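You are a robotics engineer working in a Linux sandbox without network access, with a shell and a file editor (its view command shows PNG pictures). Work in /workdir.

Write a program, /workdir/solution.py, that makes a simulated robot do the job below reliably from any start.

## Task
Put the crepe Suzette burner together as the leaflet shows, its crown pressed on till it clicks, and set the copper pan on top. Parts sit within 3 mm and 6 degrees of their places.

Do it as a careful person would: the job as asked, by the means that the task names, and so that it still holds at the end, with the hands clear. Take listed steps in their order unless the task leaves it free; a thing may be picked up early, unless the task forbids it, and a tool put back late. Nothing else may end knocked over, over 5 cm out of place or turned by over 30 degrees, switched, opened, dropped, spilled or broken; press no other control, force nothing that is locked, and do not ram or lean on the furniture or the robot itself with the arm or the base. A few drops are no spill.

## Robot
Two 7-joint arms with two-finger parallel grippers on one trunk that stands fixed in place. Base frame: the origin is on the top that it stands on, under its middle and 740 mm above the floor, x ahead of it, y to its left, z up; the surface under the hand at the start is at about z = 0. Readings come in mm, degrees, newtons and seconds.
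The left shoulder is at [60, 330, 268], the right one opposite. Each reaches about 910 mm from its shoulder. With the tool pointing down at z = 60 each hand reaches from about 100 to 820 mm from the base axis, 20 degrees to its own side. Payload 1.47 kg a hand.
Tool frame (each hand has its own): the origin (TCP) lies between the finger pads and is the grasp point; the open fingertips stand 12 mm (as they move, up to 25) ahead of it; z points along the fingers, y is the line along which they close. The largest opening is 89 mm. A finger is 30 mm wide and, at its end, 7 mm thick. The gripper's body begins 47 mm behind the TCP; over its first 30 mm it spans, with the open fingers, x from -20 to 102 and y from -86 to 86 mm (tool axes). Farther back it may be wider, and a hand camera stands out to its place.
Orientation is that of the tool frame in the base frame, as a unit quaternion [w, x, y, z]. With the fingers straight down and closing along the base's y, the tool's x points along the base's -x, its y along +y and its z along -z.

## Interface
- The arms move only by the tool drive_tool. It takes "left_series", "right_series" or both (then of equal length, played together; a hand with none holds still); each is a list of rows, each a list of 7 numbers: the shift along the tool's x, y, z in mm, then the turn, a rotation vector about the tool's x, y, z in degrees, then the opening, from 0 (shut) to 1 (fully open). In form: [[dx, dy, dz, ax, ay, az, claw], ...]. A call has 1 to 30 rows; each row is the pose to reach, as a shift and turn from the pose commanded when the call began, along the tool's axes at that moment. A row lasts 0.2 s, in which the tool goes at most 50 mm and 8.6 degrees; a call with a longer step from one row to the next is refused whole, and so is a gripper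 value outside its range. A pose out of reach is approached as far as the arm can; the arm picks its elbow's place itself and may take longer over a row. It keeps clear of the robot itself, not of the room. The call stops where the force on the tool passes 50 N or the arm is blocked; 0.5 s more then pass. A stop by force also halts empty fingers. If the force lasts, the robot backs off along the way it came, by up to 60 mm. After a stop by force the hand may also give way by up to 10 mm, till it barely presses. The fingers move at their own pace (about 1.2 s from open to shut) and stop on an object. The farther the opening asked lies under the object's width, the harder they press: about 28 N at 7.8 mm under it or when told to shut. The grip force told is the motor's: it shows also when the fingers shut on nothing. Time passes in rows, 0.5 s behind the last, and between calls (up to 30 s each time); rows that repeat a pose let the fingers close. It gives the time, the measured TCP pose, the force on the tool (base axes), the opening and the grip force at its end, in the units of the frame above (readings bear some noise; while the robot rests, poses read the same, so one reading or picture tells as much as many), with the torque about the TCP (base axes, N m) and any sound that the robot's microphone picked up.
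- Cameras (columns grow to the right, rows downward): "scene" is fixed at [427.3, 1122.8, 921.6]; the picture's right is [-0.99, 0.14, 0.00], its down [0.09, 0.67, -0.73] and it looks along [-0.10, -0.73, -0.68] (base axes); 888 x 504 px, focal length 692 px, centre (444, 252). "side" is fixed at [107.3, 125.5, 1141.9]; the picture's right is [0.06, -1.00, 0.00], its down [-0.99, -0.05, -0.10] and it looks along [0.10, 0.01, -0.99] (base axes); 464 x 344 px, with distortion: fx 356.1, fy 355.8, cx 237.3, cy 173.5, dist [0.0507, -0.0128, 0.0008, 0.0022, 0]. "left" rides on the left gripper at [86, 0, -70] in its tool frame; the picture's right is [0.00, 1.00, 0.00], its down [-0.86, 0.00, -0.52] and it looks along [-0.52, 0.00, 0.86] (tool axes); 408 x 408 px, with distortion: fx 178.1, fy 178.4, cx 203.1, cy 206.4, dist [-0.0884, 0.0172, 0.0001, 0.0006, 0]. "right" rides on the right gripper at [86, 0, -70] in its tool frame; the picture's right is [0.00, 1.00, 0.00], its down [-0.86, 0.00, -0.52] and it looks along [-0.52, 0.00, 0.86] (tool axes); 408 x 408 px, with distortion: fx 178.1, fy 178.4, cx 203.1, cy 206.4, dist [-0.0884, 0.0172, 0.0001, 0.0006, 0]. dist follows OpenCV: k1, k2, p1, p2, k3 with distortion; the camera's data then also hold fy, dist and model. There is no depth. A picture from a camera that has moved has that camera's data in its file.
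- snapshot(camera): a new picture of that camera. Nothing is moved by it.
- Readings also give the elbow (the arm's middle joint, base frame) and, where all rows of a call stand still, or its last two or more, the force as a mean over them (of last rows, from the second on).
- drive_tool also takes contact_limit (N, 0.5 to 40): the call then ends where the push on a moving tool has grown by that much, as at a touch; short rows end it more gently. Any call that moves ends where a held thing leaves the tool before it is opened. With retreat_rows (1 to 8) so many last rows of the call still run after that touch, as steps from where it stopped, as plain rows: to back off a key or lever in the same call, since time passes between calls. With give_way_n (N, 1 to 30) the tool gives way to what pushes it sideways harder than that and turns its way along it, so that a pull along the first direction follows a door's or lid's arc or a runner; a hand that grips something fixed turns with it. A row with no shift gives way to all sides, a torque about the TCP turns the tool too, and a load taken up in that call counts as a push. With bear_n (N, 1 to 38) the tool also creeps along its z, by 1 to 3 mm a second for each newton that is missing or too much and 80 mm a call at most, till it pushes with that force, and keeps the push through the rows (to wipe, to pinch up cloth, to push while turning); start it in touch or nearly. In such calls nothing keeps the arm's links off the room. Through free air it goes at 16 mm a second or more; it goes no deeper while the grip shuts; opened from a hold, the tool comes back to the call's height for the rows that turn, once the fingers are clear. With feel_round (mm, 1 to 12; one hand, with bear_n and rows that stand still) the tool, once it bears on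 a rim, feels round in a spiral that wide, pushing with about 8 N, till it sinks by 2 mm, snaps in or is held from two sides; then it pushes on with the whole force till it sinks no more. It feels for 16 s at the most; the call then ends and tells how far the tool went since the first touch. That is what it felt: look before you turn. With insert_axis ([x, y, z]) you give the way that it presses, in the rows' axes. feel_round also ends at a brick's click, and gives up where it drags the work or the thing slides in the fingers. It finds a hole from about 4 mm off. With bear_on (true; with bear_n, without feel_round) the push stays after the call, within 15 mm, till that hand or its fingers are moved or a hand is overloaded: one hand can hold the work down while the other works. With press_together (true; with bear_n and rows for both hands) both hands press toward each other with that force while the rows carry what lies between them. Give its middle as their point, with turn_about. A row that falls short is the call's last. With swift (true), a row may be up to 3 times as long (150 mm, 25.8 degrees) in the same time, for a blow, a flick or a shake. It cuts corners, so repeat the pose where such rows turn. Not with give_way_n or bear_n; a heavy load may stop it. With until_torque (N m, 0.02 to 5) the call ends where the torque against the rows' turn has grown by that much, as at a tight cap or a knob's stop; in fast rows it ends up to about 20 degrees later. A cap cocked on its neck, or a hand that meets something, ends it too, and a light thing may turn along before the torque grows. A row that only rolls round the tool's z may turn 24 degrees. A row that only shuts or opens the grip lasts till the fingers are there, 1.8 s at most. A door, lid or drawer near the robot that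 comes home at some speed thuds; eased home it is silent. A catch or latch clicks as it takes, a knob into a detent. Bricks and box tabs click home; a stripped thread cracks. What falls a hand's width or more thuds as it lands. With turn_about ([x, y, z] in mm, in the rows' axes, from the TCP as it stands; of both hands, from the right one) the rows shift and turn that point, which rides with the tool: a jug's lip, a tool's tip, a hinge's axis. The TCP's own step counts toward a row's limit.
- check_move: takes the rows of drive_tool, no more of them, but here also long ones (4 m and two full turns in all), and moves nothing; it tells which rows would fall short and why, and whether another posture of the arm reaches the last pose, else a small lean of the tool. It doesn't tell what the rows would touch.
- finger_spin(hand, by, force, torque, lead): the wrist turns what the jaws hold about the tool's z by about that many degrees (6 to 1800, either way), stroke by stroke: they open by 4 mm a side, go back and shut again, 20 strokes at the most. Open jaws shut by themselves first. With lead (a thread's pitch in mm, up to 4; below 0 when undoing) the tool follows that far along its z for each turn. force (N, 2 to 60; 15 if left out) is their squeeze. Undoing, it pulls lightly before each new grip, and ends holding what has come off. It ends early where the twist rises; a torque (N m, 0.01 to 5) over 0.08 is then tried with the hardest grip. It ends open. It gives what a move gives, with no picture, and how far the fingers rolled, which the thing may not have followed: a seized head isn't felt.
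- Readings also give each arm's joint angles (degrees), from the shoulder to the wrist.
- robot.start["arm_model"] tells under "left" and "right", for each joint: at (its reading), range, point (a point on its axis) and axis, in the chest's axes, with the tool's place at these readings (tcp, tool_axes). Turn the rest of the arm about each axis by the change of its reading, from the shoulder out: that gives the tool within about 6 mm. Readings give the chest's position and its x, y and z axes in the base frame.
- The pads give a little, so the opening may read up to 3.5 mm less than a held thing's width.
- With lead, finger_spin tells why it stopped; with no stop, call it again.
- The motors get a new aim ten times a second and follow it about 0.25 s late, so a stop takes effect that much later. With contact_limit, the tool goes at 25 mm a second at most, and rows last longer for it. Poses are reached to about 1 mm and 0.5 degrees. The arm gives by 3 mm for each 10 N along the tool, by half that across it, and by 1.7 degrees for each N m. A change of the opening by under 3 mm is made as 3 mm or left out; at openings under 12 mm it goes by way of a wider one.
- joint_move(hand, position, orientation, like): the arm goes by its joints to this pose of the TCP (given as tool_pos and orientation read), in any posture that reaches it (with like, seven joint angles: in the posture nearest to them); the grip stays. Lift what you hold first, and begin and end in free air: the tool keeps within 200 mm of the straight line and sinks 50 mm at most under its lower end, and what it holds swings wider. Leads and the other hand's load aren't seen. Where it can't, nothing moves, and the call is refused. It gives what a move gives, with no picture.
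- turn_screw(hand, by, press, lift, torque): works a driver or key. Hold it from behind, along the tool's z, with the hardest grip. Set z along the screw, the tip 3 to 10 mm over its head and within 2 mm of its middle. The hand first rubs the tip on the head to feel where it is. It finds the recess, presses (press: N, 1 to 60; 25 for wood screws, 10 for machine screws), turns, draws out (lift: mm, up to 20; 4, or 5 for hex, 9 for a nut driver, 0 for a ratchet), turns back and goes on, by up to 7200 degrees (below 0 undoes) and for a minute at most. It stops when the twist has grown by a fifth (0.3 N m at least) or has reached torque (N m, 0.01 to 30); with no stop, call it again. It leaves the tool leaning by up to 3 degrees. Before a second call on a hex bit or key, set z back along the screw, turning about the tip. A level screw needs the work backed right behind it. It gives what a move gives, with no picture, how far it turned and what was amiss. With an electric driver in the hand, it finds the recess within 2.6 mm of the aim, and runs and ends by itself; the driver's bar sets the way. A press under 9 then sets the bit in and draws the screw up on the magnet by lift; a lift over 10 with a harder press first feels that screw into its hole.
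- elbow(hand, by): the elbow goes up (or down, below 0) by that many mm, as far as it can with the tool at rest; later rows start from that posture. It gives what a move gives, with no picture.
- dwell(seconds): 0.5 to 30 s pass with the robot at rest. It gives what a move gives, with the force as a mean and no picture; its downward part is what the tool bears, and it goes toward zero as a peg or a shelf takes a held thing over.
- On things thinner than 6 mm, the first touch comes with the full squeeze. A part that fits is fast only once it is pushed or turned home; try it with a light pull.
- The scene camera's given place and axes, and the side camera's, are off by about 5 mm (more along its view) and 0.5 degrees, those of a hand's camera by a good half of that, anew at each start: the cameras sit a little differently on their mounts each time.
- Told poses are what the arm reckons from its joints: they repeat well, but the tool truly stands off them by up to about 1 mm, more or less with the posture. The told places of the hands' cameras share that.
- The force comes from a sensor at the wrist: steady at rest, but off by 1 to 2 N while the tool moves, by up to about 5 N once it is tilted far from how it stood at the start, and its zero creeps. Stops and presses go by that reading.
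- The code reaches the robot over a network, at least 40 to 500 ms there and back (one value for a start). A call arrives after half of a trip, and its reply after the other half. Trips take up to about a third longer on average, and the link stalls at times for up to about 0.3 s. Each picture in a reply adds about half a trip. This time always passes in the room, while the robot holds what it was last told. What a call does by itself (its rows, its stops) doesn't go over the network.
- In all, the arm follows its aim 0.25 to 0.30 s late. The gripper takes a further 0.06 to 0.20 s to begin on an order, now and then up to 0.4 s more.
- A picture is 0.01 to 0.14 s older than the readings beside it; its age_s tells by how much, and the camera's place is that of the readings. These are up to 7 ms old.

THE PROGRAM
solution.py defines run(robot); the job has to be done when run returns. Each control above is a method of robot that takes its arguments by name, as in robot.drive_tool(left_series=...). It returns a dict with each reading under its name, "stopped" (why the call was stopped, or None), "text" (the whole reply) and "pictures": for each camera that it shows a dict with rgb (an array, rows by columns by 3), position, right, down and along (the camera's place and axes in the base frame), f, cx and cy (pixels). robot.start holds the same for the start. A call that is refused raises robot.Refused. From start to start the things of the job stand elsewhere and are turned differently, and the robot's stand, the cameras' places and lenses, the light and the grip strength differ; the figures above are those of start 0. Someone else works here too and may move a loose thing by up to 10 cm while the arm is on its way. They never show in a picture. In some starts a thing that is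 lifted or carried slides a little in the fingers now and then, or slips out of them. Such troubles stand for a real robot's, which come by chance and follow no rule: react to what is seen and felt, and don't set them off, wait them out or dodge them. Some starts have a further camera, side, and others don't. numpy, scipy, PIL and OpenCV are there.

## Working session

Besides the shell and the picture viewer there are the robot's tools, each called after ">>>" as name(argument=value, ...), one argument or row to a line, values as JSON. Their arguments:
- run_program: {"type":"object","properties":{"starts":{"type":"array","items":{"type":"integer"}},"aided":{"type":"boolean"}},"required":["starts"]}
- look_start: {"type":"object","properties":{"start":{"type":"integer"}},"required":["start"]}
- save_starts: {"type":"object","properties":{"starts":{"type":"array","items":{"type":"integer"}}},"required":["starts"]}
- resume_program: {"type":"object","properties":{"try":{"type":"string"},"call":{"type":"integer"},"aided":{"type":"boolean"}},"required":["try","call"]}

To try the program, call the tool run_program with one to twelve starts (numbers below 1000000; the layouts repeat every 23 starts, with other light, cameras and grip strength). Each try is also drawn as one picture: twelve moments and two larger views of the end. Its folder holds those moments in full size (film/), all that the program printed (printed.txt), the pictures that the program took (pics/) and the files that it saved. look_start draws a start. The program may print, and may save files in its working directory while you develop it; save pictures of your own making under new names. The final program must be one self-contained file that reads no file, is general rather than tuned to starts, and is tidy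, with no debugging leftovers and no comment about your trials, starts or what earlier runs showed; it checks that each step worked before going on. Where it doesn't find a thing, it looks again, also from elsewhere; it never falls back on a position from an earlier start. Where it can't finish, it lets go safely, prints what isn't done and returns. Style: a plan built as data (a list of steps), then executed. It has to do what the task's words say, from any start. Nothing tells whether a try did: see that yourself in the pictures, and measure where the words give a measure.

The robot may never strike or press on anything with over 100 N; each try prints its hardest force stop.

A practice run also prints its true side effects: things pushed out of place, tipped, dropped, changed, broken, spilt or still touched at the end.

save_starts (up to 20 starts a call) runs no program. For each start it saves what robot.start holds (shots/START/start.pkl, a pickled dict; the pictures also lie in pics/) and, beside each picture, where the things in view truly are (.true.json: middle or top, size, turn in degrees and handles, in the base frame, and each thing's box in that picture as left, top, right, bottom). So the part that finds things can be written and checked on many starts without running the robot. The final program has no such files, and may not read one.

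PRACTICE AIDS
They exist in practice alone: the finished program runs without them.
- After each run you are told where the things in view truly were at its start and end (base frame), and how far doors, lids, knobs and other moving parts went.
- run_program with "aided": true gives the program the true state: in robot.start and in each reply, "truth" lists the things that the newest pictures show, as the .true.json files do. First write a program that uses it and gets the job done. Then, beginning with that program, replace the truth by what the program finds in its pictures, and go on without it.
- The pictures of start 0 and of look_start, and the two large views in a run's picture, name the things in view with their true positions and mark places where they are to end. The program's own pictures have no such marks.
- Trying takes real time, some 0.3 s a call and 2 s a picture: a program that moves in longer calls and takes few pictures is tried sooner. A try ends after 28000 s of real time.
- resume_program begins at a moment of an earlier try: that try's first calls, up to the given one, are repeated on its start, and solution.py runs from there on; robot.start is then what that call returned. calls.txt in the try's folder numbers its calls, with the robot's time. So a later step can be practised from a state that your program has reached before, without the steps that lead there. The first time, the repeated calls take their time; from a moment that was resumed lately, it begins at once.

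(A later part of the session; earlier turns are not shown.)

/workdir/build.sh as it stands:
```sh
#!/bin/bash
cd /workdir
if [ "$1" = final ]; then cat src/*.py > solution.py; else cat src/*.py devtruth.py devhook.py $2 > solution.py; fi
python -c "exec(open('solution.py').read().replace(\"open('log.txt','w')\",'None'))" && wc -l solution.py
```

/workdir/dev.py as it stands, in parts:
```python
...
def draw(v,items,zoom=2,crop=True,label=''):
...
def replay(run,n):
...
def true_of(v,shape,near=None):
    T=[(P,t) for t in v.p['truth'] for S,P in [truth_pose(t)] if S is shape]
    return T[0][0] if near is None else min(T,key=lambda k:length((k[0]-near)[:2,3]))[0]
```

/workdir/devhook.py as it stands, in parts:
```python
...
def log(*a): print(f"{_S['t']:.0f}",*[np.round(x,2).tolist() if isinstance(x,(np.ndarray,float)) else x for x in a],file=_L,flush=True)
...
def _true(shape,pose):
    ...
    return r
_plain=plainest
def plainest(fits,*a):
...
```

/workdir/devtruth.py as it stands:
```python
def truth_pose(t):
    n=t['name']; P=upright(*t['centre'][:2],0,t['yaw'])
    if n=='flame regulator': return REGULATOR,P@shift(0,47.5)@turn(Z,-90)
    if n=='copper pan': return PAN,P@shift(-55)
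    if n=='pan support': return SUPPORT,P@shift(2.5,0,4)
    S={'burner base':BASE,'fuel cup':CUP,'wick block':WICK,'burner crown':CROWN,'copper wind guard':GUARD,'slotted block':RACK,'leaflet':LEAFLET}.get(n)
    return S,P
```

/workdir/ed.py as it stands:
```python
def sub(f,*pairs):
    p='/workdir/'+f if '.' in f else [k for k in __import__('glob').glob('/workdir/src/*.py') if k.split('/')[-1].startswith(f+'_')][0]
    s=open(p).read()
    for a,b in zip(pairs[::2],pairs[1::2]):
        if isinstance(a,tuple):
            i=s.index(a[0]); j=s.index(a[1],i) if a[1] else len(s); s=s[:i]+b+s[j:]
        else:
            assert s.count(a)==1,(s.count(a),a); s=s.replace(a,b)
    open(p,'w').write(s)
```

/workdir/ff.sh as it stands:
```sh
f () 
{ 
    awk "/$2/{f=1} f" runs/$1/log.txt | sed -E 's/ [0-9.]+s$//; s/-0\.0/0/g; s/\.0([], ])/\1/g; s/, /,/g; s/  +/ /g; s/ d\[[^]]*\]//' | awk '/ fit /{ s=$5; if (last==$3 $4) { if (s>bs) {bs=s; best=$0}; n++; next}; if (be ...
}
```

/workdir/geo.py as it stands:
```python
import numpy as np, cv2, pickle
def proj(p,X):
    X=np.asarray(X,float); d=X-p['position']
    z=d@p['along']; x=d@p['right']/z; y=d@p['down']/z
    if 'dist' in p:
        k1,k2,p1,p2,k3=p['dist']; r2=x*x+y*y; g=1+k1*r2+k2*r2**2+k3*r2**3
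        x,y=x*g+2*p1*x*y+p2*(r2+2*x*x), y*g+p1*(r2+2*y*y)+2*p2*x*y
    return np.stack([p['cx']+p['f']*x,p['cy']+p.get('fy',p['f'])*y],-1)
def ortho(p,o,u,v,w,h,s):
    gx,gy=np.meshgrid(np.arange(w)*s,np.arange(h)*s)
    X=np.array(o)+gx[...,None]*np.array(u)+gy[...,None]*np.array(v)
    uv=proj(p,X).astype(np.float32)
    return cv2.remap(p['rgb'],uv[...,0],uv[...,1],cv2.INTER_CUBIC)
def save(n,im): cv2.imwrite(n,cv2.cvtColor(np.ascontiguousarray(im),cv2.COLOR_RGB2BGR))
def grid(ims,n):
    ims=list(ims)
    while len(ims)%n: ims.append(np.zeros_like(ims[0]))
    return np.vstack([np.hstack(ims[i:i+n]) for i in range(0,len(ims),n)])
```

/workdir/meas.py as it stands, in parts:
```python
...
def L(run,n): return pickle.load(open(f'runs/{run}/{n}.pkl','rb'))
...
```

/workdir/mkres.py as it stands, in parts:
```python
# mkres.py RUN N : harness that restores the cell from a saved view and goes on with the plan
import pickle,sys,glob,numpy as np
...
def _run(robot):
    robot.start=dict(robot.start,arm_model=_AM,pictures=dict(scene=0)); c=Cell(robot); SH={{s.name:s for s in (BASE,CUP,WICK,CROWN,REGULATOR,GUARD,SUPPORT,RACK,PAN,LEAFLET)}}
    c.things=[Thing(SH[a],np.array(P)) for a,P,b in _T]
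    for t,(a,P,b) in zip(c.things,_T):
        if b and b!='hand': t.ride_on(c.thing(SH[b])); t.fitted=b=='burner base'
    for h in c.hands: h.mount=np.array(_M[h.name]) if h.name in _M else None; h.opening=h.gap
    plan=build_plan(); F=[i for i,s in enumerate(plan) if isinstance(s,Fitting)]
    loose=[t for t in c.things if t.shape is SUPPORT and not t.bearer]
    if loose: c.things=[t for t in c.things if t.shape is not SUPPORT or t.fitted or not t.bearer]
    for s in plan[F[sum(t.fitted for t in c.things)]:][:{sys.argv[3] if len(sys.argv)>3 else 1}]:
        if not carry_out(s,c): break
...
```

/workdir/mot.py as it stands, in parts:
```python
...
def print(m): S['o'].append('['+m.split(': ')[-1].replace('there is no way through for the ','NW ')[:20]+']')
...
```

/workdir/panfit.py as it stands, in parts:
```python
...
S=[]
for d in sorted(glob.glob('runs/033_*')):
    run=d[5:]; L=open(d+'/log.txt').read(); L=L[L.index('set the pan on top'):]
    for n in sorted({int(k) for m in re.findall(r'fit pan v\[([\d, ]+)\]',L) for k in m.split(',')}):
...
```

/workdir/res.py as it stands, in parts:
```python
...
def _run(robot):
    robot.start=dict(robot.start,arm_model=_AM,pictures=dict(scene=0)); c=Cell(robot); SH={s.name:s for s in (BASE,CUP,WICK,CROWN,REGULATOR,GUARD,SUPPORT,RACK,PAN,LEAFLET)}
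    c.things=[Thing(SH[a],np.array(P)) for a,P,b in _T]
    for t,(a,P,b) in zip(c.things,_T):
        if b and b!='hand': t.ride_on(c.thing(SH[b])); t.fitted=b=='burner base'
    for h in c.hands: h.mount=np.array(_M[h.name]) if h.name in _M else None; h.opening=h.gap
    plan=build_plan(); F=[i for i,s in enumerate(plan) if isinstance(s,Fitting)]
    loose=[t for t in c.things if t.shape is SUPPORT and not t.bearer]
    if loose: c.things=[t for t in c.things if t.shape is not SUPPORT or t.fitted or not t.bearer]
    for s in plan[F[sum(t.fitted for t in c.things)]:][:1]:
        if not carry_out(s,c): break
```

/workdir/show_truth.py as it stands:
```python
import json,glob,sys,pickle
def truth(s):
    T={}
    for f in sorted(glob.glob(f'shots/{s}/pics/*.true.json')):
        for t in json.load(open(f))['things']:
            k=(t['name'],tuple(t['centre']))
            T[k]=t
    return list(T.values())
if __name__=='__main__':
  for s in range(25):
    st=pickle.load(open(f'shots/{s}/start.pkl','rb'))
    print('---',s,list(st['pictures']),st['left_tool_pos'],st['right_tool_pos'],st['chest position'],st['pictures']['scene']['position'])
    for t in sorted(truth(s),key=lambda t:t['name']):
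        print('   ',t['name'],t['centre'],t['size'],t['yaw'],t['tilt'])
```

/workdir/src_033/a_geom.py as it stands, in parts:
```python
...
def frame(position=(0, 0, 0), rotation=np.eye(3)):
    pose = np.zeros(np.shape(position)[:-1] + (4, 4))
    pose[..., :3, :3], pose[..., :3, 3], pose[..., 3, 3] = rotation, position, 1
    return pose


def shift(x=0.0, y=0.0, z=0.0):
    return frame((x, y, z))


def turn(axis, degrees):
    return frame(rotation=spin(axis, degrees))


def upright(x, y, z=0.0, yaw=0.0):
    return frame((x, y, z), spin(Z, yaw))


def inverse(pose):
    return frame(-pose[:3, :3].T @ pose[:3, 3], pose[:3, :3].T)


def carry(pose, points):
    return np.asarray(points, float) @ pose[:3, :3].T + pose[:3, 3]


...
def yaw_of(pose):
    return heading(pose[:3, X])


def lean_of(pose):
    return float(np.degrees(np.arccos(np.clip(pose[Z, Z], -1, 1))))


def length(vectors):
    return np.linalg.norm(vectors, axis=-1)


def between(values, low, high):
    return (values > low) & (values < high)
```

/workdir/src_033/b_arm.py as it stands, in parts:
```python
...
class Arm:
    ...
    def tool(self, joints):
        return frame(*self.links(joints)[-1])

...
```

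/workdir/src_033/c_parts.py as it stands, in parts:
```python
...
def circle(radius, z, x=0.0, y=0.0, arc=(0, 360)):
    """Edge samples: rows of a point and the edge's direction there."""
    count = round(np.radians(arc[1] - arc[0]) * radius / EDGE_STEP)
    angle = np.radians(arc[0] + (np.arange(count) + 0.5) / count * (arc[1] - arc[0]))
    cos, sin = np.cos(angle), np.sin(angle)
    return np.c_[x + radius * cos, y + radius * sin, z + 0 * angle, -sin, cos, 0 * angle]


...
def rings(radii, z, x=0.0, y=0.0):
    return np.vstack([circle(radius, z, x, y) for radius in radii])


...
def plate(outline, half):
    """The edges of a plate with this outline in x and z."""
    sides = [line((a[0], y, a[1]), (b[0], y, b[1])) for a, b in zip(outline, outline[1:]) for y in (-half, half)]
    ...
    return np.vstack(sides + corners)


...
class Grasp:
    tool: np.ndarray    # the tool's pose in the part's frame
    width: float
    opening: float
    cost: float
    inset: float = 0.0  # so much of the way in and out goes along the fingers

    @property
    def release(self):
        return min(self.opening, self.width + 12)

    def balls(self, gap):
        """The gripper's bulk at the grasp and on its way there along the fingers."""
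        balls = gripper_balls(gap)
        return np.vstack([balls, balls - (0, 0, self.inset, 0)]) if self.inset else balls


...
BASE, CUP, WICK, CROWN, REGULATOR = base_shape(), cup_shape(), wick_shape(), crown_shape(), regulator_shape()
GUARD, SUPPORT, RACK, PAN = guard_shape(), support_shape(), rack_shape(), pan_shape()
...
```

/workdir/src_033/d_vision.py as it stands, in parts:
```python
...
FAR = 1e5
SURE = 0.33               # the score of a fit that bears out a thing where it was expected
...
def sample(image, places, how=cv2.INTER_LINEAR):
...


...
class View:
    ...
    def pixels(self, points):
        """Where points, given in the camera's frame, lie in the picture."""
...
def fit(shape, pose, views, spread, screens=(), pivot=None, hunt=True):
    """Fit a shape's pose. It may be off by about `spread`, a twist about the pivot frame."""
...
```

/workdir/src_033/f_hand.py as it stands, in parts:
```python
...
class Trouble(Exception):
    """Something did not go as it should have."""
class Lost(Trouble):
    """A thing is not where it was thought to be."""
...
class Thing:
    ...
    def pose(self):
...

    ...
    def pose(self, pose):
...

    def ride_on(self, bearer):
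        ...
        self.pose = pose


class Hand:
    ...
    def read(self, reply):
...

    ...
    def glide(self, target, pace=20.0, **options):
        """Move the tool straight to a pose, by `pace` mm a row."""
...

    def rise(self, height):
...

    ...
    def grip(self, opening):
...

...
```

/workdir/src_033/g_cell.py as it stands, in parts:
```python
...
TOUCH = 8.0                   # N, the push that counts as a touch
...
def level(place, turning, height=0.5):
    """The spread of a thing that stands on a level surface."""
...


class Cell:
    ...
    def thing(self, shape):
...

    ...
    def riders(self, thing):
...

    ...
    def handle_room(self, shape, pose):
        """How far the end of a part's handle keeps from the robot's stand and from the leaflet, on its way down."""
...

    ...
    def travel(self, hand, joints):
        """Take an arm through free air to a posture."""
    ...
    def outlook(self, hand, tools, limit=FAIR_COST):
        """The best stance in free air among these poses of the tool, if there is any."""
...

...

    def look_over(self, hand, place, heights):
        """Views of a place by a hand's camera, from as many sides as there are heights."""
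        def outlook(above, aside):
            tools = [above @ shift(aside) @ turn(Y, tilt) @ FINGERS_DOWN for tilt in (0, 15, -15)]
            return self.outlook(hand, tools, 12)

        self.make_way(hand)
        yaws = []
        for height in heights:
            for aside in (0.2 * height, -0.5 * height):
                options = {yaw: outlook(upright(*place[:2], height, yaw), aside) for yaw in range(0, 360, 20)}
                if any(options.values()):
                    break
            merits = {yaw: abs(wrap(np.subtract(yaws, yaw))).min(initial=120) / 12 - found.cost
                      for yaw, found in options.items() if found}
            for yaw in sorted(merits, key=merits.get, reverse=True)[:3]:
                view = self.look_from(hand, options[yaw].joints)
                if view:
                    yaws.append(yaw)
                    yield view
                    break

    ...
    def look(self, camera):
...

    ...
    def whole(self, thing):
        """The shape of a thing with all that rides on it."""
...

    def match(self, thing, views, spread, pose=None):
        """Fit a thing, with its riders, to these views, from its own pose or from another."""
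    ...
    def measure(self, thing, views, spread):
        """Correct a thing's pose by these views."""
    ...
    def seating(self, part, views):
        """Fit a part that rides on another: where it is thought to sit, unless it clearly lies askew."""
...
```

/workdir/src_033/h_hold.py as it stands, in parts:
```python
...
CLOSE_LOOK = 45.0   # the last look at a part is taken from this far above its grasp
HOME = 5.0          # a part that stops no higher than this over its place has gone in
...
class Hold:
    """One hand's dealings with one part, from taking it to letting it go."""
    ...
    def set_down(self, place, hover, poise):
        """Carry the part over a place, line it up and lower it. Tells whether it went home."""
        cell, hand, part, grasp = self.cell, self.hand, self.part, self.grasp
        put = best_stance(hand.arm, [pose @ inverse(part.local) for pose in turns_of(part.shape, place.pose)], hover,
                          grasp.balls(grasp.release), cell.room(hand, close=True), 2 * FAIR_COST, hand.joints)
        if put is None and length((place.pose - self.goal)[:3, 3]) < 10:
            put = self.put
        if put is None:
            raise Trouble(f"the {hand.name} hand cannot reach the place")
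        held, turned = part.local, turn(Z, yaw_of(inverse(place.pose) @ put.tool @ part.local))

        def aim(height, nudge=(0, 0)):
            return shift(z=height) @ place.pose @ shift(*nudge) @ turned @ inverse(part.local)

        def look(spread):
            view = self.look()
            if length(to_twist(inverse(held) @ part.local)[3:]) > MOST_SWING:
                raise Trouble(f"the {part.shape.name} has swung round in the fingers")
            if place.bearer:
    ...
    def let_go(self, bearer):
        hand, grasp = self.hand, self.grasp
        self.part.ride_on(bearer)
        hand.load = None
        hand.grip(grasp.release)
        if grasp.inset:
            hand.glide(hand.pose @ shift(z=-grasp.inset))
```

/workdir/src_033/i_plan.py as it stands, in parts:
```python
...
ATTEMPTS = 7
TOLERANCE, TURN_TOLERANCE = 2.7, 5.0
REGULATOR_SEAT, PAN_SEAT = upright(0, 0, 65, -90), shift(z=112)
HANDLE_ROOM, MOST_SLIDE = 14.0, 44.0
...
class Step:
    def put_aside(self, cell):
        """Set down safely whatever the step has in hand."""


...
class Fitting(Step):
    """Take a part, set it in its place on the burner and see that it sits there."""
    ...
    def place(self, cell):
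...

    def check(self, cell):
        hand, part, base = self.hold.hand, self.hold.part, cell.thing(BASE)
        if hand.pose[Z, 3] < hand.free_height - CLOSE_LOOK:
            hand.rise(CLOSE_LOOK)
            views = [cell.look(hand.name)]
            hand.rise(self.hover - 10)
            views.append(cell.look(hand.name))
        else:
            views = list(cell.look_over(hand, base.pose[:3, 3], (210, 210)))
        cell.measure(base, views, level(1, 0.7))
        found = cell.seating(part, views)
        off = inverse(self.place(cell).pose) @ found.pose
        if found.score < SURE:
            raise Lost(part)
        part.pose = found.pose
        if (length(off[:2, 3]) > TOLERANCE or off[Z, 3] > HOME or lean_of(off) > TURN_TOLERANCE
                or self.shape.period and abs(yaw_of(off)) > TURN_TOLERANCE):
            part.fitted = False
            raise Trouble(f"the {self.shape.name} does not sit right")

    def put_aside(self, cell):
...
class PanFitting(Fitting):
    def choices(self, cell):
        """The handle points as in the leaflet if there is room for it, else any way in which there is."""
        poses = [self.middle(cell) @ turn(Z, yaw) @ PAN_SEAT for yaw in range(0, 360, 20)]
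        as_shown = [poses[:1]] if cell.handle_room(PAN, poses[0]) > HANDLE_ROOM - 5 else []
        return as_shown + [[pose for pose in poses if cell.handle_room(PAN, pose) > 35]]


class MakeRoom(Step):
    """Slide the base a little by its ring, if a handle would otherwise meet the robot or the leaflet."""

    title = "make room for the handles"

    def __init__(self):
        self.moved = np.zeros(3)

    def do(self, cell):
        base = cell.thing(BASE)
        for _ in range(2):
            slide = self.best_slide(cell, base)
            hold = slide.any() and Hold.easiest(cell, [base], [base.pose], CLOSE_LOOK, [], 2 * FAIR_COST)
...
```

```bash
cd /workdir && cat > pantest.py <<'E'
exec(open('dev.py').read())
import re
out=[]
for d in sorted(glob.glob('runs/033_*')):
    run=d[5:]; L=open(d+'/log.txt').read(); L=L[L.index('set the pan on top'):]; hold=None; row=[]
    for n in sorted({int(m) for m in re.findall(r'fit pan v\[(\d+)\]',L)}):
        c,v=replay(run,n); pan=c.thing(PAN); b=c.thing(BASE)
        if not isinstance(pan.bearer,Hand): continue
        if hold: pan.local=hold.part.local
        c.look=lambda cam:v; hold=Hold(c,pan.bearer,pan,None,None,None,0); hold.look()
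        if length((pan.pose-b.pose)[:2,3])>20: continue
        T=true_of(v,PAN)[:2,3]-true_of(v,BASE)[:2,3]; f=c.match(b,[v],level(2,1))
        keep=c.things; 
        for t in c.riders(b):
            if t.shape is not GUARD: t.ride_on(None)
        g=c.match(b,[v],level(2,1))
        u=hold.hand.pose[:2,3]-b.pose[:2,3]; u/=length(u); t=hold.hand.pose[:2,X]; t/=length(t); M=np.array([u,t])
        e=[M@(pan.pose[:2,3]-k.pose[:2,3]-T) for k in (f,g)]+[M@(pan.pose-true_of(v,PAN))[:2,3],M@(g.pose-true_of(v,BASE))[:2,3]]
        row.append(np.r_[np.concatenate(e),f.score,g.score])
    print(run,np.mean(row,0).round(2)); out.append(np.mean(row,0))
out=np.array(out); print('mean',out.mean(0),'\nrms ',np.sqrt((out**2).mean(0)))
E
python pantest.py | tail -2; python - <<'E'
from ed import sub
sub('c','''handle = [(91, 23), (112, 35), (200, 43), (200, 34.6), (112, 26.6), (95, 17)]''','''handle = [(91, 23.3), (111.1, 35), (200, 42.6), (200, 34.1), (111.1, 25.7), (95, 18.7)]''',
('        return ((r < 89.8) & between(z - np.interp(r, [69, 89.8]','    on_wall ='),'''        return ((r < 89.8) & (z > 0.2) & between(z - np.interp(r, [68.8, 88.3], [2, 26.6]), -2.2, -0.2)
                | (abs(y) < 7) & between(x, 89, 200)
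                & between(z - np.interp(x, [91, 111, 200], [23.3, 35, 42.6]), -8.2, -0.2))

''','''np.vstack([circle(89.8, 27), circle(69, 2), plate(handle, 7.4)]), solid,''','''np.vstack([rings((90, 88.35), 26.65), circle(68.8, 2), circle(69.75, 0), plate(handle, 7.35)]),
        solid,''')
E
python pantest.py
```

```text
mean [-0.97 -0.31 -0.96 -0.2  -1.34 -0.41 -0.38 -0.21  0.57  0.64] 
rms  [1.29 0.96 1.29 1.18 1.51 1.44 0.86 0.51 0.58 0.65]
033_start41 [-1.68 -1.24 -1.7  -1.27 -2.18 -1.81 -0.48 -0.55  0.6   0.66]
033_start42 [ 0.99  2.36  1.05  3.12 -0.61  3.16 -1.66  0.04  0.36  0.44]
033_start43 [-0.77  0.08 -0.73 -0.03 -0.83  0.65 -0.1   0.68  0.62  0.71]
033_start44 [-1.05 -0.47 -1.01 -0.42 -0.5  -0.49  0.51 -0.07  0.46  0.46]
033_start45 [-1.44  0.44 -1.42  0.45 -1.52  0.25 -0.1  -0.2   0.65  0.69]
033_start46 [ 0.95  0.22  0.95  0.19  0.4   0.2  -0.55  0.    0.63  0.72]
033_start47 [-0.27 -0.75 -0.3  -0.71  0.38 -1.44  0.68 -0.73  0.7   0.81]
033_start57 [ 0.85  0.07  0.86  0.05 -0.52 -0.78 -1.38 -0.83  0.52  0.6 ]
mean [-0.3   0.09 -0.29  0.17 -0.67 -0.03 -0.38 -0.21  0.57  0.64] 
rms  [1.08 1.01 1.08 1.24 1.06 1.44 0.86 0.5  0.58 0.65]
```

```bash
cd /workdir && sed -i 's/hold.look()$/hold.look()\n        if len(sys.argv)>1: k=fit(PAN,pan.pose,[v],eval(sys.argv[1]),c.screens(pan)); pan.pose=k.pose; sc=k.score/; s/f.score,g.score\]/f.score,sc if len(sys.argv)>1 else 0]/' pantest.py && (python pantest.py "(2,2,2,1,1,1)" > o0.txt & python pantest.py "(.5,.5,.5,.5,.5,.5)" > o1.txt; wait); cat o0.txt; tail -2 o1.txt
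```

```text
033_start41 [-0.38 -1.18 -0.39 -1.17 -0.87 -1.73 -0.48 -0.56  0.6   0.78]
033_start42 [ 1.95  2.42  1.96  3.13  0.32  3.2  -1.64  0.07  0.36  0.69]
033_start43 [-0.61  0.05 -0.58 -0.08 -0.67  0.62 -0.09  0.7   0.62  0.83]
033_start44 [ 0.27 -0.39  0.32 -0.35  0.88 -0.38  0.56 -0.03  0.46  0.63]
033_start45 [ 0.53  0.57  0.54  0.58  0.43  0.38 -0.11 -0.21  0.65  0.83]
033_start46 [ 1.16  0.18  1.15  0.12  0.6   0.13 -0.55  0.01  0.63  0.8 ]
033_start47 [-0.33 -0.63 -0.38 -0.6   0.3  -1.33  0.68 -0.73  0.7   0.87]
033_start57 [ 0.85  0.07  0.87  0.05 -0.51 -0.78 -1.38 -0.83  0.52  0.8 ]
mean [ 0.43  0.14  0.44  0.21  0.06  0.01 -0.38 -0.2   0.57  0.78] 
rms  [0.93 1.01 0.93 1.23 0.61 1.43 0.86 0.51 0.58 0.78]
mean [ 0.35  0.16  0.35  0.2  -0.03  0.   -0.38 -0.2   0.57  0.78] 
rms  [1.1  1.09 1.08 1.23 0.65 1.43 0.86 0.51 0.58 0.78]
```

```bash
cd /workdir && python - <<'E'
from ed import sub
sub('d','''        in_front = length(carry(pose, edges[:, :3]) - eye) < sample(self.depth, pixels[None], cv2.INTER_NEAREST)[0]
        edges = edges[in_front & (length(steps) > 0.15)]
''','''        depths = sample(self.depth, pixels[None], cv2.INTER_NEAREST)[0]
        edges = edges[between(length(carry(pose, edges[:, :3]) - eye), NEAR, depths) & (length(steps) > 0.15)]
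''','''FAR = 1e5
''','''NEAR, FAR = 80.0, 1e5     # nearer to a camera, the rounding of a thing's edges would mislead a fit
''')
E
(python pantest.py "(2,2,2,1,1,1)" > o0.txt & python pantest.py > o1.txt; wait); cat o0.txt; tail -2 o1.txt
cat > t1.py <<'E'
exec(open('dev.py').read())
ims=[]
for run,n in (('033_start42',110),('033_start44',108)):
    c,v=replay(run,n); pan=c.thing(PAN); b=c.thing(BASE)
    f=fit(PAN,pan.pose,[v],(2,2,2,1,1,1),()); g=c.match(b,[v],level(2,1))
    ims.append(draw(v,[(PAN,f.pose,()),(c.whole(b),g.pose,[(f.pose,PAN.solid)])],zoom=3,crop=False,label=f'{run} {n}')[100:1000,200:1100])
cv2.imwrite('v/a.png',np.hstack(ims)[...,::-1])
E
python t1.py
```

```text
033_start41 [-0.42 -1.18 -0.43 -1.18 -0.91 -1.73 -0.48 -0.56  0.6   0.77]
033_start42 [ 2.46  2.47  2.48  3.17  0.84  3.24 -1.64  0.07  0.37  0.73]
033_start43 [-0.61  0.05 -0.58 -0.08 -0.67  0.62 -0.09  0.7   0.62  0.83]
033_start44 [-0.03 -0.45  0.02 -0.43  0.52 -0.45  0.5  -0.02  0.46  0.69]
033_start45 [ 0.53  0.57  0.54  0.58  0.43  0.38 -0.11 -0.21  0.65  0.83]
033_start46 [ 1.15  0.17  1.14  0.12  0.59  0.13 -0.55  0.01  0.63  0.81]
033_start47 [-0.33 -0.63 -0.38 -0.6   0.3  -1.33  0.68 -0.73  0.7   0.87]
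033_start57 [ 0.85  0.07  0.87  0.05 -0.51 -0.78 -1.38 -0.83  0.52  0.8 ]
mean [ 0.45  0.13  0.46  0.21  0.07  0.01 -0.38 -0.2   0.57  0.79] 
rms  [1.06 1.03 1.07 1.24 0.63 1.44 0.86 0.51 0.58 0.79]
mean [-0.54  0.07 -0.52  0.15 -0.9  -0.05 -0.39 -0.21  0.57  0.  ] 
rms  [1.28 1.05 1.28 1.26 1.29 1.46 0.86 0.5  0.57 0.  ]
```

View /workdir/v/a.png

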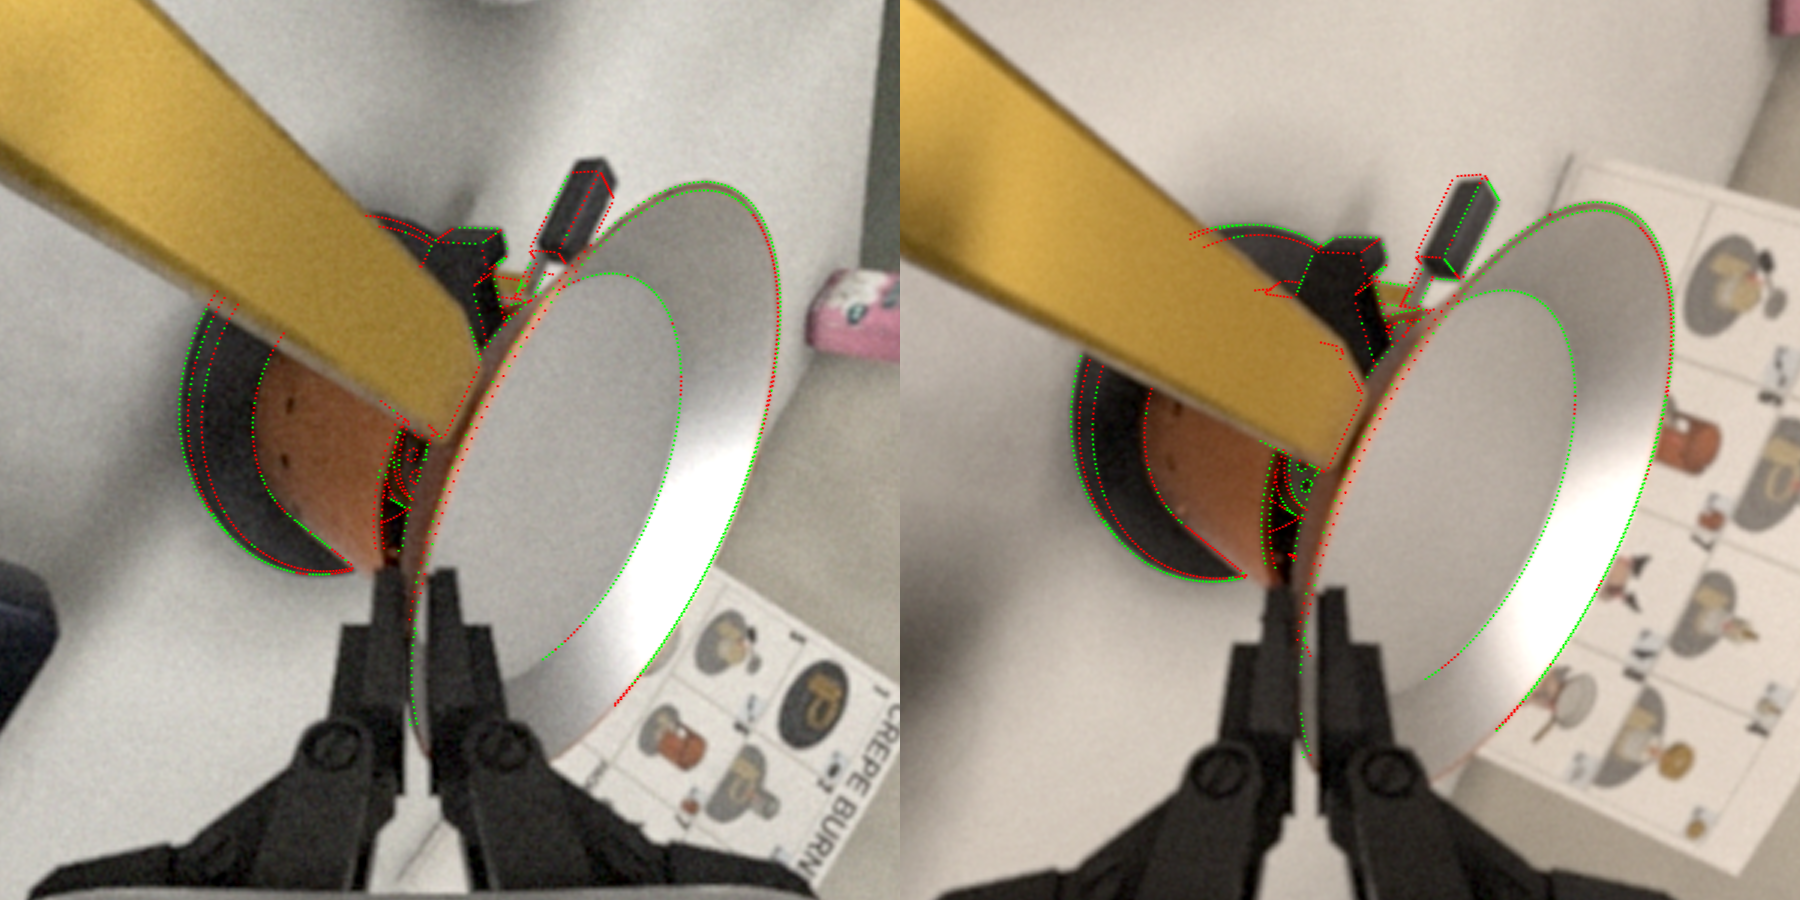

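```bash
cd /workdir && python - <<'E'
from ed import sub
sub('d','''        depths = sample(self.depth, pixels[None], cv2.INTER_NEAREST)[0]
        edges = edges[between(length(carry(pose, edges[:, :3]) - eye), NEAR, depths) & (length(steps) > 0.15)]
''','''        in_front = length(carry(pose, edges[:, :3]) - eye) < sample(self.depth, pixels[None], cv2.INTER_NEAREST)[0]
        edges = edges[in_front & (length(steps) > 0.15)]
''','''NEAR, FAR = 80.0, 1e5     # nearer to a camera, the rounding of a thing's edges would mislead a fit
''','''FAR = 1e5
''')
E
cat > offs.py <<'E'
# offs.py PREFIX SHAPE: true and measured offsets of a part from the base's axis, in the tool's x,y at release
exec(open('dev.py').read())
import re
Sh=eval(sys.argv[2]); w=Sh.name.split()[-1]; out=[]
for d in sorted(sum((glob.glob(f'runs/{p}_*') for p in sys.argv[1].split(',')),[])):
    run=d[5:]; L=open(d+'/log.txt').read()
    if f'DONE {w}' not in L: continue
    L=L[:L.index(f'DONE {w}')]; ns=eval(re.findall(rf'fit {w} v(\[[\d, ]+\])',L)[-1])
    cv=[replay(run,n) for n in ns]; c=cv[-1][0]; V=[v for _,v in cv]; part=c.thing(Sh); b=c.thing(BASE)
    try: T=(true_of(V[-1],Sh)-true_of(V[-1],BASE))[:2,3]
    except IndexError: continue
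    part.ride_on(None); c.measure(b,V,level(1,.7)); part.ride_on(b); f=c.seating(part,V); M=(f.pose-b.pose)[:2,3]
    R=V[0].tool[:2,:2].T; out.append(np.r_[R@T,R@M,R@(M-T),T]); print(run,V[0].p['camera'][0],out[-1].round(1),round(f.score,2))
out=np.array(out); print('mean',out.mean(0),'\nrms ',np.sqrt((out**2).mean(0)))
E
(python offs.py 033,027,026 CUP > o0.txt 2>&1 & python offs.py 033,027,026 WICK > o1.txt 2>&1; wait); cat o0.txt; tail -2 o1.txt
```

```text
026_start25 l [-0.7  1.2 -0.2  0.6  0.4 -0.6  1.  -1. ] 0.85
026_start27 l [ 0.8  0.6  0.5  0.2 -0.3 -0.4  1.   0. ] 0.83
026_start28 l [ 0.   0.   0.1 -0.3  0.1 -0.3  0.   0. ] 0.79
026_start30 l [ 0.9  0.4  0.4  0.  -0.5 -0.3  1.   0. ] 0.81
026_start32 r [ 0.   0.   0.6 -0.1  0.6 -0.1  0.   0. ] 0.78
026_start33 r [0.  0.  0.6 0.2 0.6 0.2 0.  0. ] 0.73
026_start40 r [ 0.1 -1.   0.5 -0.2  0.4  0.8  0.   1. ] 0.85
027_start27 l [0.  0.  0.1 0.3 0.1 0.3 0.  0. ] 0.8
027_start30 l [ 0.9  0.3  0.7  0.2 -0.2 -0.1  1.   0. ] 0.8
027_start33 l [-0.8 -0.4 -0.1  0.   0.7  0.4 -1.   0. ] 0.86
027_start35 r [-0.9  0.3 -0.4 -0.3  0.6 -0.7  0.  -1. ] 0.81
027_start36 l [ 0.   0.   0.6 -0.2  0.6 -0.2  0.   0. ] 0.88
027_start37 l [-0.9  0.4 -0.3 -0.1  0.6 -0.5 -1.   0. ] 0.9
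027_start38 r [ 0.   0.  -0.1 -0.3 -0.1 -0.3  0.   0. ] 0.84
033_start41 l [ 1.3  0.6  0.6  0.3 -0.7 -0.3  1.  -1. ] 0.85
033_start42 l [ 0.6 -0.8  0.3 -0.5 -0.3  0.3  1.   0. ] 0.79
033_start43 l [ 0.7 -0.5  0.4 -0.4 -0.3  0.1  1.   0. ] 0.77
033_start44 l [-0.9 -0.4 -0.  -0.2  0.9  0.1  0.   1. ] 0.81
033_start45 l [-0.9  0.3 -0.1 -0.1  0.8 -0.4 -1.   0. ] 0.8
033_start46 l [ 0.   0.  -0.1  0.  -0.1  0.   0.   0. ] 0.84
033_start47 l [ 0.   0.   0.8 -0.2  0.8 -0.2  0.   0. ] 0.8
033_start57 r [ 0.   0.   0.6 -0.5  0.6 -0.5  0.   0. ] 0.71
mean [ 0.01  0.05  0.25 -0.07  0.24 -0.12  0.18 -0.05] 
rms  [0.65 0.47 0.44 0.29 0.53 0.39 0.67 0.48]
mean [ 0.94  0.34  0.55  0.18 -0.39 -0.16  0.91 -0.32] 
rms  [1.09 0.74 0.75 0.56 0.59 0.36 1.04 0.88]
```

```bash
cd /workdir && python - <<'E'
from ed import sub
sub('g','''    def look_over(self, hand, place, heights):
        """Views of a place by a hand's camera, from as many sides as there are heights."""''','''    def look_over(self, hand, place, heights, slants=(0.2, -0.5)):
        """Views of a place by a hand's camera, from as many sides as there are heights, at the first slant it can."""''',
'''            for aside in (0.2 * height, -0.5 * height):
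                options = {yaw: outlook(upright(*place[:2], height, yaw), aside) for yaw in range(0, 360, 20)}
''','''            for slant in slants:
                options = {yaw: outlook(upright(*place[:2], height, yaw), slant * height) for yaw in range(0, 360, 20)}
''')
sub('h','''    cost: float

    @classmethod''','''    cost: float
    released: np.ndarray = None  # the tool's pose when it let go

    @classmethod''',
'''        held, turned = part.local, turn(Z, yaw_of(inverse(place.pose) @ put.tool @ part.local))
''','''        self.put, held, turned = put, part.local, turn(Z, yaw_of(inverse(place.pose) @ put.tool @ part.local))
''','''        hand.load = None
        hand.grip(grasp.release)
        if grasp.inset:
            hand.glide(hand.pose @ shift(z=-grasp.inset))
''','''        hand.load, self.released = None, hand.pose
        hand.grip(grasp.release)
        if grasp.inset:
            hand.glide(hand.pose @ shift(z=-grasp.inset))

    def shift_by(self, offset):
        """Take the part again just as it was let go, if it still lies so, and set it down a little further on."""
        cell, hand, part, grasp = self.cell, self.hand, self.part, self.grasp
        if self.released is None or length((self.released - part.pose @ grasp.tool)[:3, 3]) > 8:
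            return
        cell.travel(hand, self.put.joints)
        cell.look(hand.name)
        hand.glide(self.released @ shift(z=-grasp.inset), contact_limit=TOUCH)
        hand.glide(self.released, contact_limit=TOUCH)
        hand.grip(0)
        for step in ((0, 0, 5), offset + (0, 0, 5), offset):
            hand.glide(frame(step) @ self.released, pace=3)
        part.pose = frame(offset) @ part.pose
        self.let_go(part.bearer)
''')
sub('i',('    def check(self, cell):','    def put_aside(self, cell):\n        if self.hold and'),'''    def last_looks(self, cell):
        hand = self.hold.hand
        if hand.pose[Z, 3] > hand.free_height - CLOSE_LOOK:
            yield from cell.look_over(hand, cell.thing(BASE).pose[:3, 3], (210, 210))
        else:
            for height in (CLOSE_LOOK, self.hover - 10):
                hand.rise(height)
                yield cell.look(hand.name)

    def misfit(self, cell):
        """See how the part has come to sit. Gives its pose in the frame of its place."""
        part, base, views = self.hold.part, cell.thing(BASE), list(self.last_looks(cell))
        part.ride_on(None)
        try:
            cell.measure(base, views, level(1, 0.7))
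        finally:
            part.ride_on(base)
        found = cell.seating(part, views)
        if found.score < SURE:
            raise Lost(part)
        part.pose = found.pose
        return inverse(self.place(cell).pose) @ found.pose

    def check(self, cell):
        off = self.misfit(cell)
        if (length(off[:2, 3]) > TOLERANCE or off[Z, 3] > HOME or lean_of(off) > TURN_TOLERANCE
                or self.shape.period and abs(yaw_of(off)) > TURN_TOLERANCE):
            self.hold.part.fitted = False
            raise Trouble(f"the {self.shape.name} does not sit right")

''','''        return as_shown + [[pose for pose in poses if cell.handle_room(PAN, pose) > 35]]
''','''        return as_shown + [[pose for pose in poses if cell.handle_room(PAN, pose) > 35]]

    def last_looks(self, cell):
        """From above the pan hides the burner, so it is looked at aslant."""
        return cell.look_over(self.hold.hand, cell.thing(BASE).pose[:3, 3], (210, 210, 210), (-0.4, -0.2, -0.7))

    def misfit(self, cell):
        """Nothing centres the pan but the hand, so it is shifted by whatever it is off."""
        off = super().misfit(cell)
        for _ in range(2):
            if length(off[:2, 3]) > CENTRED and lean_of(off) < TURN_TOLERANCE:
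                self.hold.shift_by((self.place(cell).pose - self.hold.part.pose)[:3, 3] * (1, 1, 0))
                off = super().misfit(cell)
        return off
''','''TOLERANCE, TURN_TOLERANCE = 2.7, 5.0
''','''CENTRED, TOLERANCE, TURN_TOLERANCE = 1.4, 2.7, 5.0
''')
sub('devhook.py','''_plain=plainest''','''_mis=Fitting.misfit
def _m(self,cell):
    o=_mis(self,cell); log('MISFIT',self.shape.name.split()[-1],(self.hold.part.pose-self.place(cell).pose)[:3,3],_true(self.shape,self.hold.part.pose),_true(BASE,cell.thing(BASE).pose)); return o
Fitting.misfit=_m
_plain=plainest''')
sub('mkres.py',"for s in plan[F[","for s in plan[F[")
E
grep -n "set the pan on top" -A3 runs/033_start4[12]/log.txt | cut -c1-150; for s in 41 42 44; do t=$(grep "set the pan on top" runs/033_start$s/log.txt | cut -d' ' -f1); awk -v t=$t '$2>=t-1.5 && $2<=t+.6' runs/033_start$s/calls.txt; grep -B6 "set the pan on top" runs/033_start$s/log.txt | grep "fit base" | cut -c1-40; done
```

```text
runs/033_start41/log.txt:751:491 ===== set the pan on top
runs/033_start41/log.txt-752-491 --- choice right cost 7.17 grasp 36 tilt 39.8
runs/033_start41/log.txt-753-496 joint l [283.6, 23.7, 492.6] F [0.0, 0.0, 0.0] gap 20.1 q [49, -12, 1, 85, 6, 106, -95] dq 0.47  
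runs/033_start41/log.txt-754-498 joint l [86.1, 262.2, 595.8] F [0.0, 0.0, 0.0] gap 20.1 q [27, -43, 0, 80, 13, 143, -64] dq 1.56  
--
runs/033_start42/log.txt:702:441 ===== set the pan on top
runs/033_start42/log.txt-703-441 --- choice right cost 13.84 grasp 3 tilt 39.8
runs/033_start42/log.txt-704-446 joint l [202.3, 533.7, 342.5] F [1.0, -0.0, -0.0] gap 20.0 q [-54, -45, -1, 135, -1, 90, 1] dq 1.5  
runs/033_start42/log.txt-705-449 joint r [393.3, -268.0, 307.8] F [-0.0, 0.0, 0.0] gap 88.8 q [1, -33, 6, 135, 7, 72, -20] dq 0.57  
285 490.8 s drive_tool
286 490.9 s snapshot
491   fit base v[105, 106] s0.67 e2147 d
245 440.9 s drive_tool
246 441.1 s snapshot
441   fit base v[97, 98] s0.72 e2592 d[0
257 405.9 s drive_tool
258 406.0 s snapshot
406   fit base v[96, 97] s0.55 e1477 d[-
```

```bash
cd /workdir && python - <<'E'
from ed import sub
sub('mkres.py',"t.fitted=b=='burner base'","t.fitted=b=='burner base'")
E
python mkres.py 033_start42 98 && ./build.sh dev res.py
```

```text
2368 solution.py
```

>>> resume_program(
  try="033_start42",
  call=246,
  aided=true,
)

```text
start 42: the program ran to its end; ended at 688 s after 140 calls; force stops 0; side effects: none; picture: runs/035_start42/film.png
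truly, at the start (base frame, mm): burner base middle [177.0, 119.0, 36.0], turned -168.0 degrees; fuel cup middle [574.0, 434.0, 18.0], turned 92.0 degrees; wick block middle [252.0, 329.0, 27.0], turned -27.0 degrees; flame regulator middle [367.0, -23.0, 8.0], turned -14.0 degrees; copper wind guard middle [187.0, -96.0, 42.0], turned 66.0 degrees; pan support middle [344.0, 292.0, 29.0], turned -53.0 degrees; pan support middle [380.0, 319.0, 29.0], turned -53.0 degrees; pan support middle [416.0, 346.0, 29.0], turned -53.0 degrees; copper pan middle [313.0, -364.0, 22.0], turned -163.0 degrees; burner crown middle [114.0, 509.0, 7.0], turned -100.0 degrees; leaflet middle [621.0, 18.0, 133.0], turned -92.0 degrees; slotted block middle [381.0, 317.0, 8.0], turned -53.0 degrees
truly, at the end (base frame, mm): burner base middle [177.0, 119.0, 36.0], turned -168.0 degrees; fuel cup middle [178.0, 119.0, 42.0], turned -121.0 degrees; wick block middle [177.0, 120.0, 55.0], turned -59.0 degrees; flame regulator middle [167.0, 166.0, 72.0], turned -168.0 degrees; copper wind guard middle [178.0, 118.0, 58.0], turned -167.0 degrees; pan support middle [191.0, 63.0, 95.0], turned -76.0 degrees; pan support middle [124.0, 135.0, 95.0], turned 163.0 degrees; pan support middle [220.0, 157.0, 95.0], turned 43.0 degrees; copper pan middle [121.0, 109.0, 134.0], turned -169.0 degrees; burner crown middle [178.0, 119.0, 57.0], turned -148.0 degrees; slotted block middle [381.0, 317.0, 8.0], turned -53.0 degrees
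set the pan on top: the copper pan does not go in
```

```bash
cd /workdir && . ./ff.sh; f 035_start42 '=====' | cut -c1-150 | grep -v "joint" | tail -42
```

```text
590 --- choice right cost 14.43 grasp 6 tilt 39.8
592 drive r [312.8,-440.5,138.7] F [1,0,1] gap 12 
600 fit pan v[27] s0.65 e498 err[-1.9 -0.9 z0.4/0 y0.6 t0.0/0] x1
605 drive r [361.3,-458.1,54.3] F [1,0,1] gap 12 
605 fit pan v[28] s0.64 e463 err[-3.6 -1.4 z-0.2/0 y-0.1 t0.1/0] x1
605 fit pan v[27,28] s0.59 e960 err[-2.2 -1 z0.0/0 y0.1 t0.0/0] x1
608 drive r [361.7,-437,28.8] F [1,0,0] gap 12 
609 drive r [362,-436,29.5] F [1,2,4] gap 5.6 
609 fit pan v[29] s0.54 e461 err[-2.7 1.7 z0.2/-2 y1 t0.6/1] x6
609 held z 0.16 off [0,1.1,2,1,-0.3,-0.3]
612 drive r [361.5,-437.6,56] F [1,0,-4] gap 5.6 
612 fit pan v[30] s0.61 e458 err[-2.9 -0.5 z26.3/24 y1.4 t1.0/1] x6
612 held z 26.04 off [0,1.3,2,0.7,-0.3,-0.4]
626 fit pan v[31] s0.81 e469 err[-2.4 0 z161.4/157 y2.4 t1.1/1] x6
626 held z 161.41 off [1.8,3,1,1.4,-0.5,-1.8]
626 fit base v[31] s0.55 e534 err[-1.3 -0.3 z1.0/0 y1.7 t0.1/0] x1
630 drive r [161.6,30.2,159.3] F [1,0,-4] gap 5.6 
630 fit pan v[32] s0.80 e453 err[-3.3 -1.2 z127.8/125 y1.7 t0.4/1] x6
630 held z 127.77 off [1.8,3.1,1,1.3,-0.5,-1.8]
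630 fit base v[32] s0.57 e441 err[-2 -0.9 z0.8/0 y2.1 t0.1/0] x1
634 drive r [160.5,31.5,143.4] F [0,0,1] gap 5.6 STOP stopped in row 9 (right hand): the force on the tool changed 
634 fit pan v[33] s0.80 e455 err[-2.5 -0.6 z113.8/111 y1.2 t0.8/0] x6
634 held z 113.59 off [1.8,3.1,1,1.6,-0.4,-1.8]
638 drive r [160.9,31.3,141.1] F [1,0,1] gap 12 
640 drive r [157.8,10.6,167.9] F [1,0,1] gap 12 
641 drive r [157.8,10.7,189.6] F [1,0,0] gap 12 
652 fit base v[34,35,36] s0.34 e682 err[-2.2 -0.4 z0.4/0 y0.6 t0.0/0] x1
652 fit pan v[34,35,36] s0.36 e1231 err[1.7 -3.9 z115.1/112 y-0.6 t2.2/0] x3
652 MISFIT pan [2.38,0.82,1.48] err[-0.6 -2 z113.8/112 y-0.2 t0.0/0] err[-2.2 -0.4 z0.4/0 y0.6 t0.0/0]
662 drive r [157.5,9.9,169.3] F [1,0,1] gap 12 
665 drive r [161,30.8,143.3] F [1,0,0] gap 12 
666 drive r [160.9,30.8,143.2] F [1,2,2] gap 5.2 
668 drive r [160.9,31.4,144.9] F [1,0,-4] gap 5.6 
669 drive r [158.2,29.8,148.4] F [1,0,-4] gap 5.6 
670 drive r [158,30.1,143.4] F [1,0,-4] gap 5.6 
672 drive r [157.8,30.3,145.4] F [1,0,1] gap 12 
673 drive r [154.9,7.9,171.5] F [1,0,0] gap 12 
674 drive r [154.7,8.3,189.3] F [1,0,1] gap 12 
687 fit base v[38,39,40] s0.37 e686 err[-1.5 -0.1 z-0.1/0 y1.1 t0.1/0] x1
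687 fit pan v[38,39,40] s0.36 e1217 err[0.5 -2.9 z114.0/112 y-0.2 t2.1/0] x3
687 MISFIT pan [-0.32,-0.88,2.5] err[0.2 -1.5 z114.4/112 y0 t0.1/0] err[-1.5 -0.1 z-0.1/0 y1.1 t0.1/0]
687 DONE pan [0.7,0.8,2.5,0.1,0.1,-2.1] err[0.2 -1.5 z114.4/112 y0 t0.1/0] 
```

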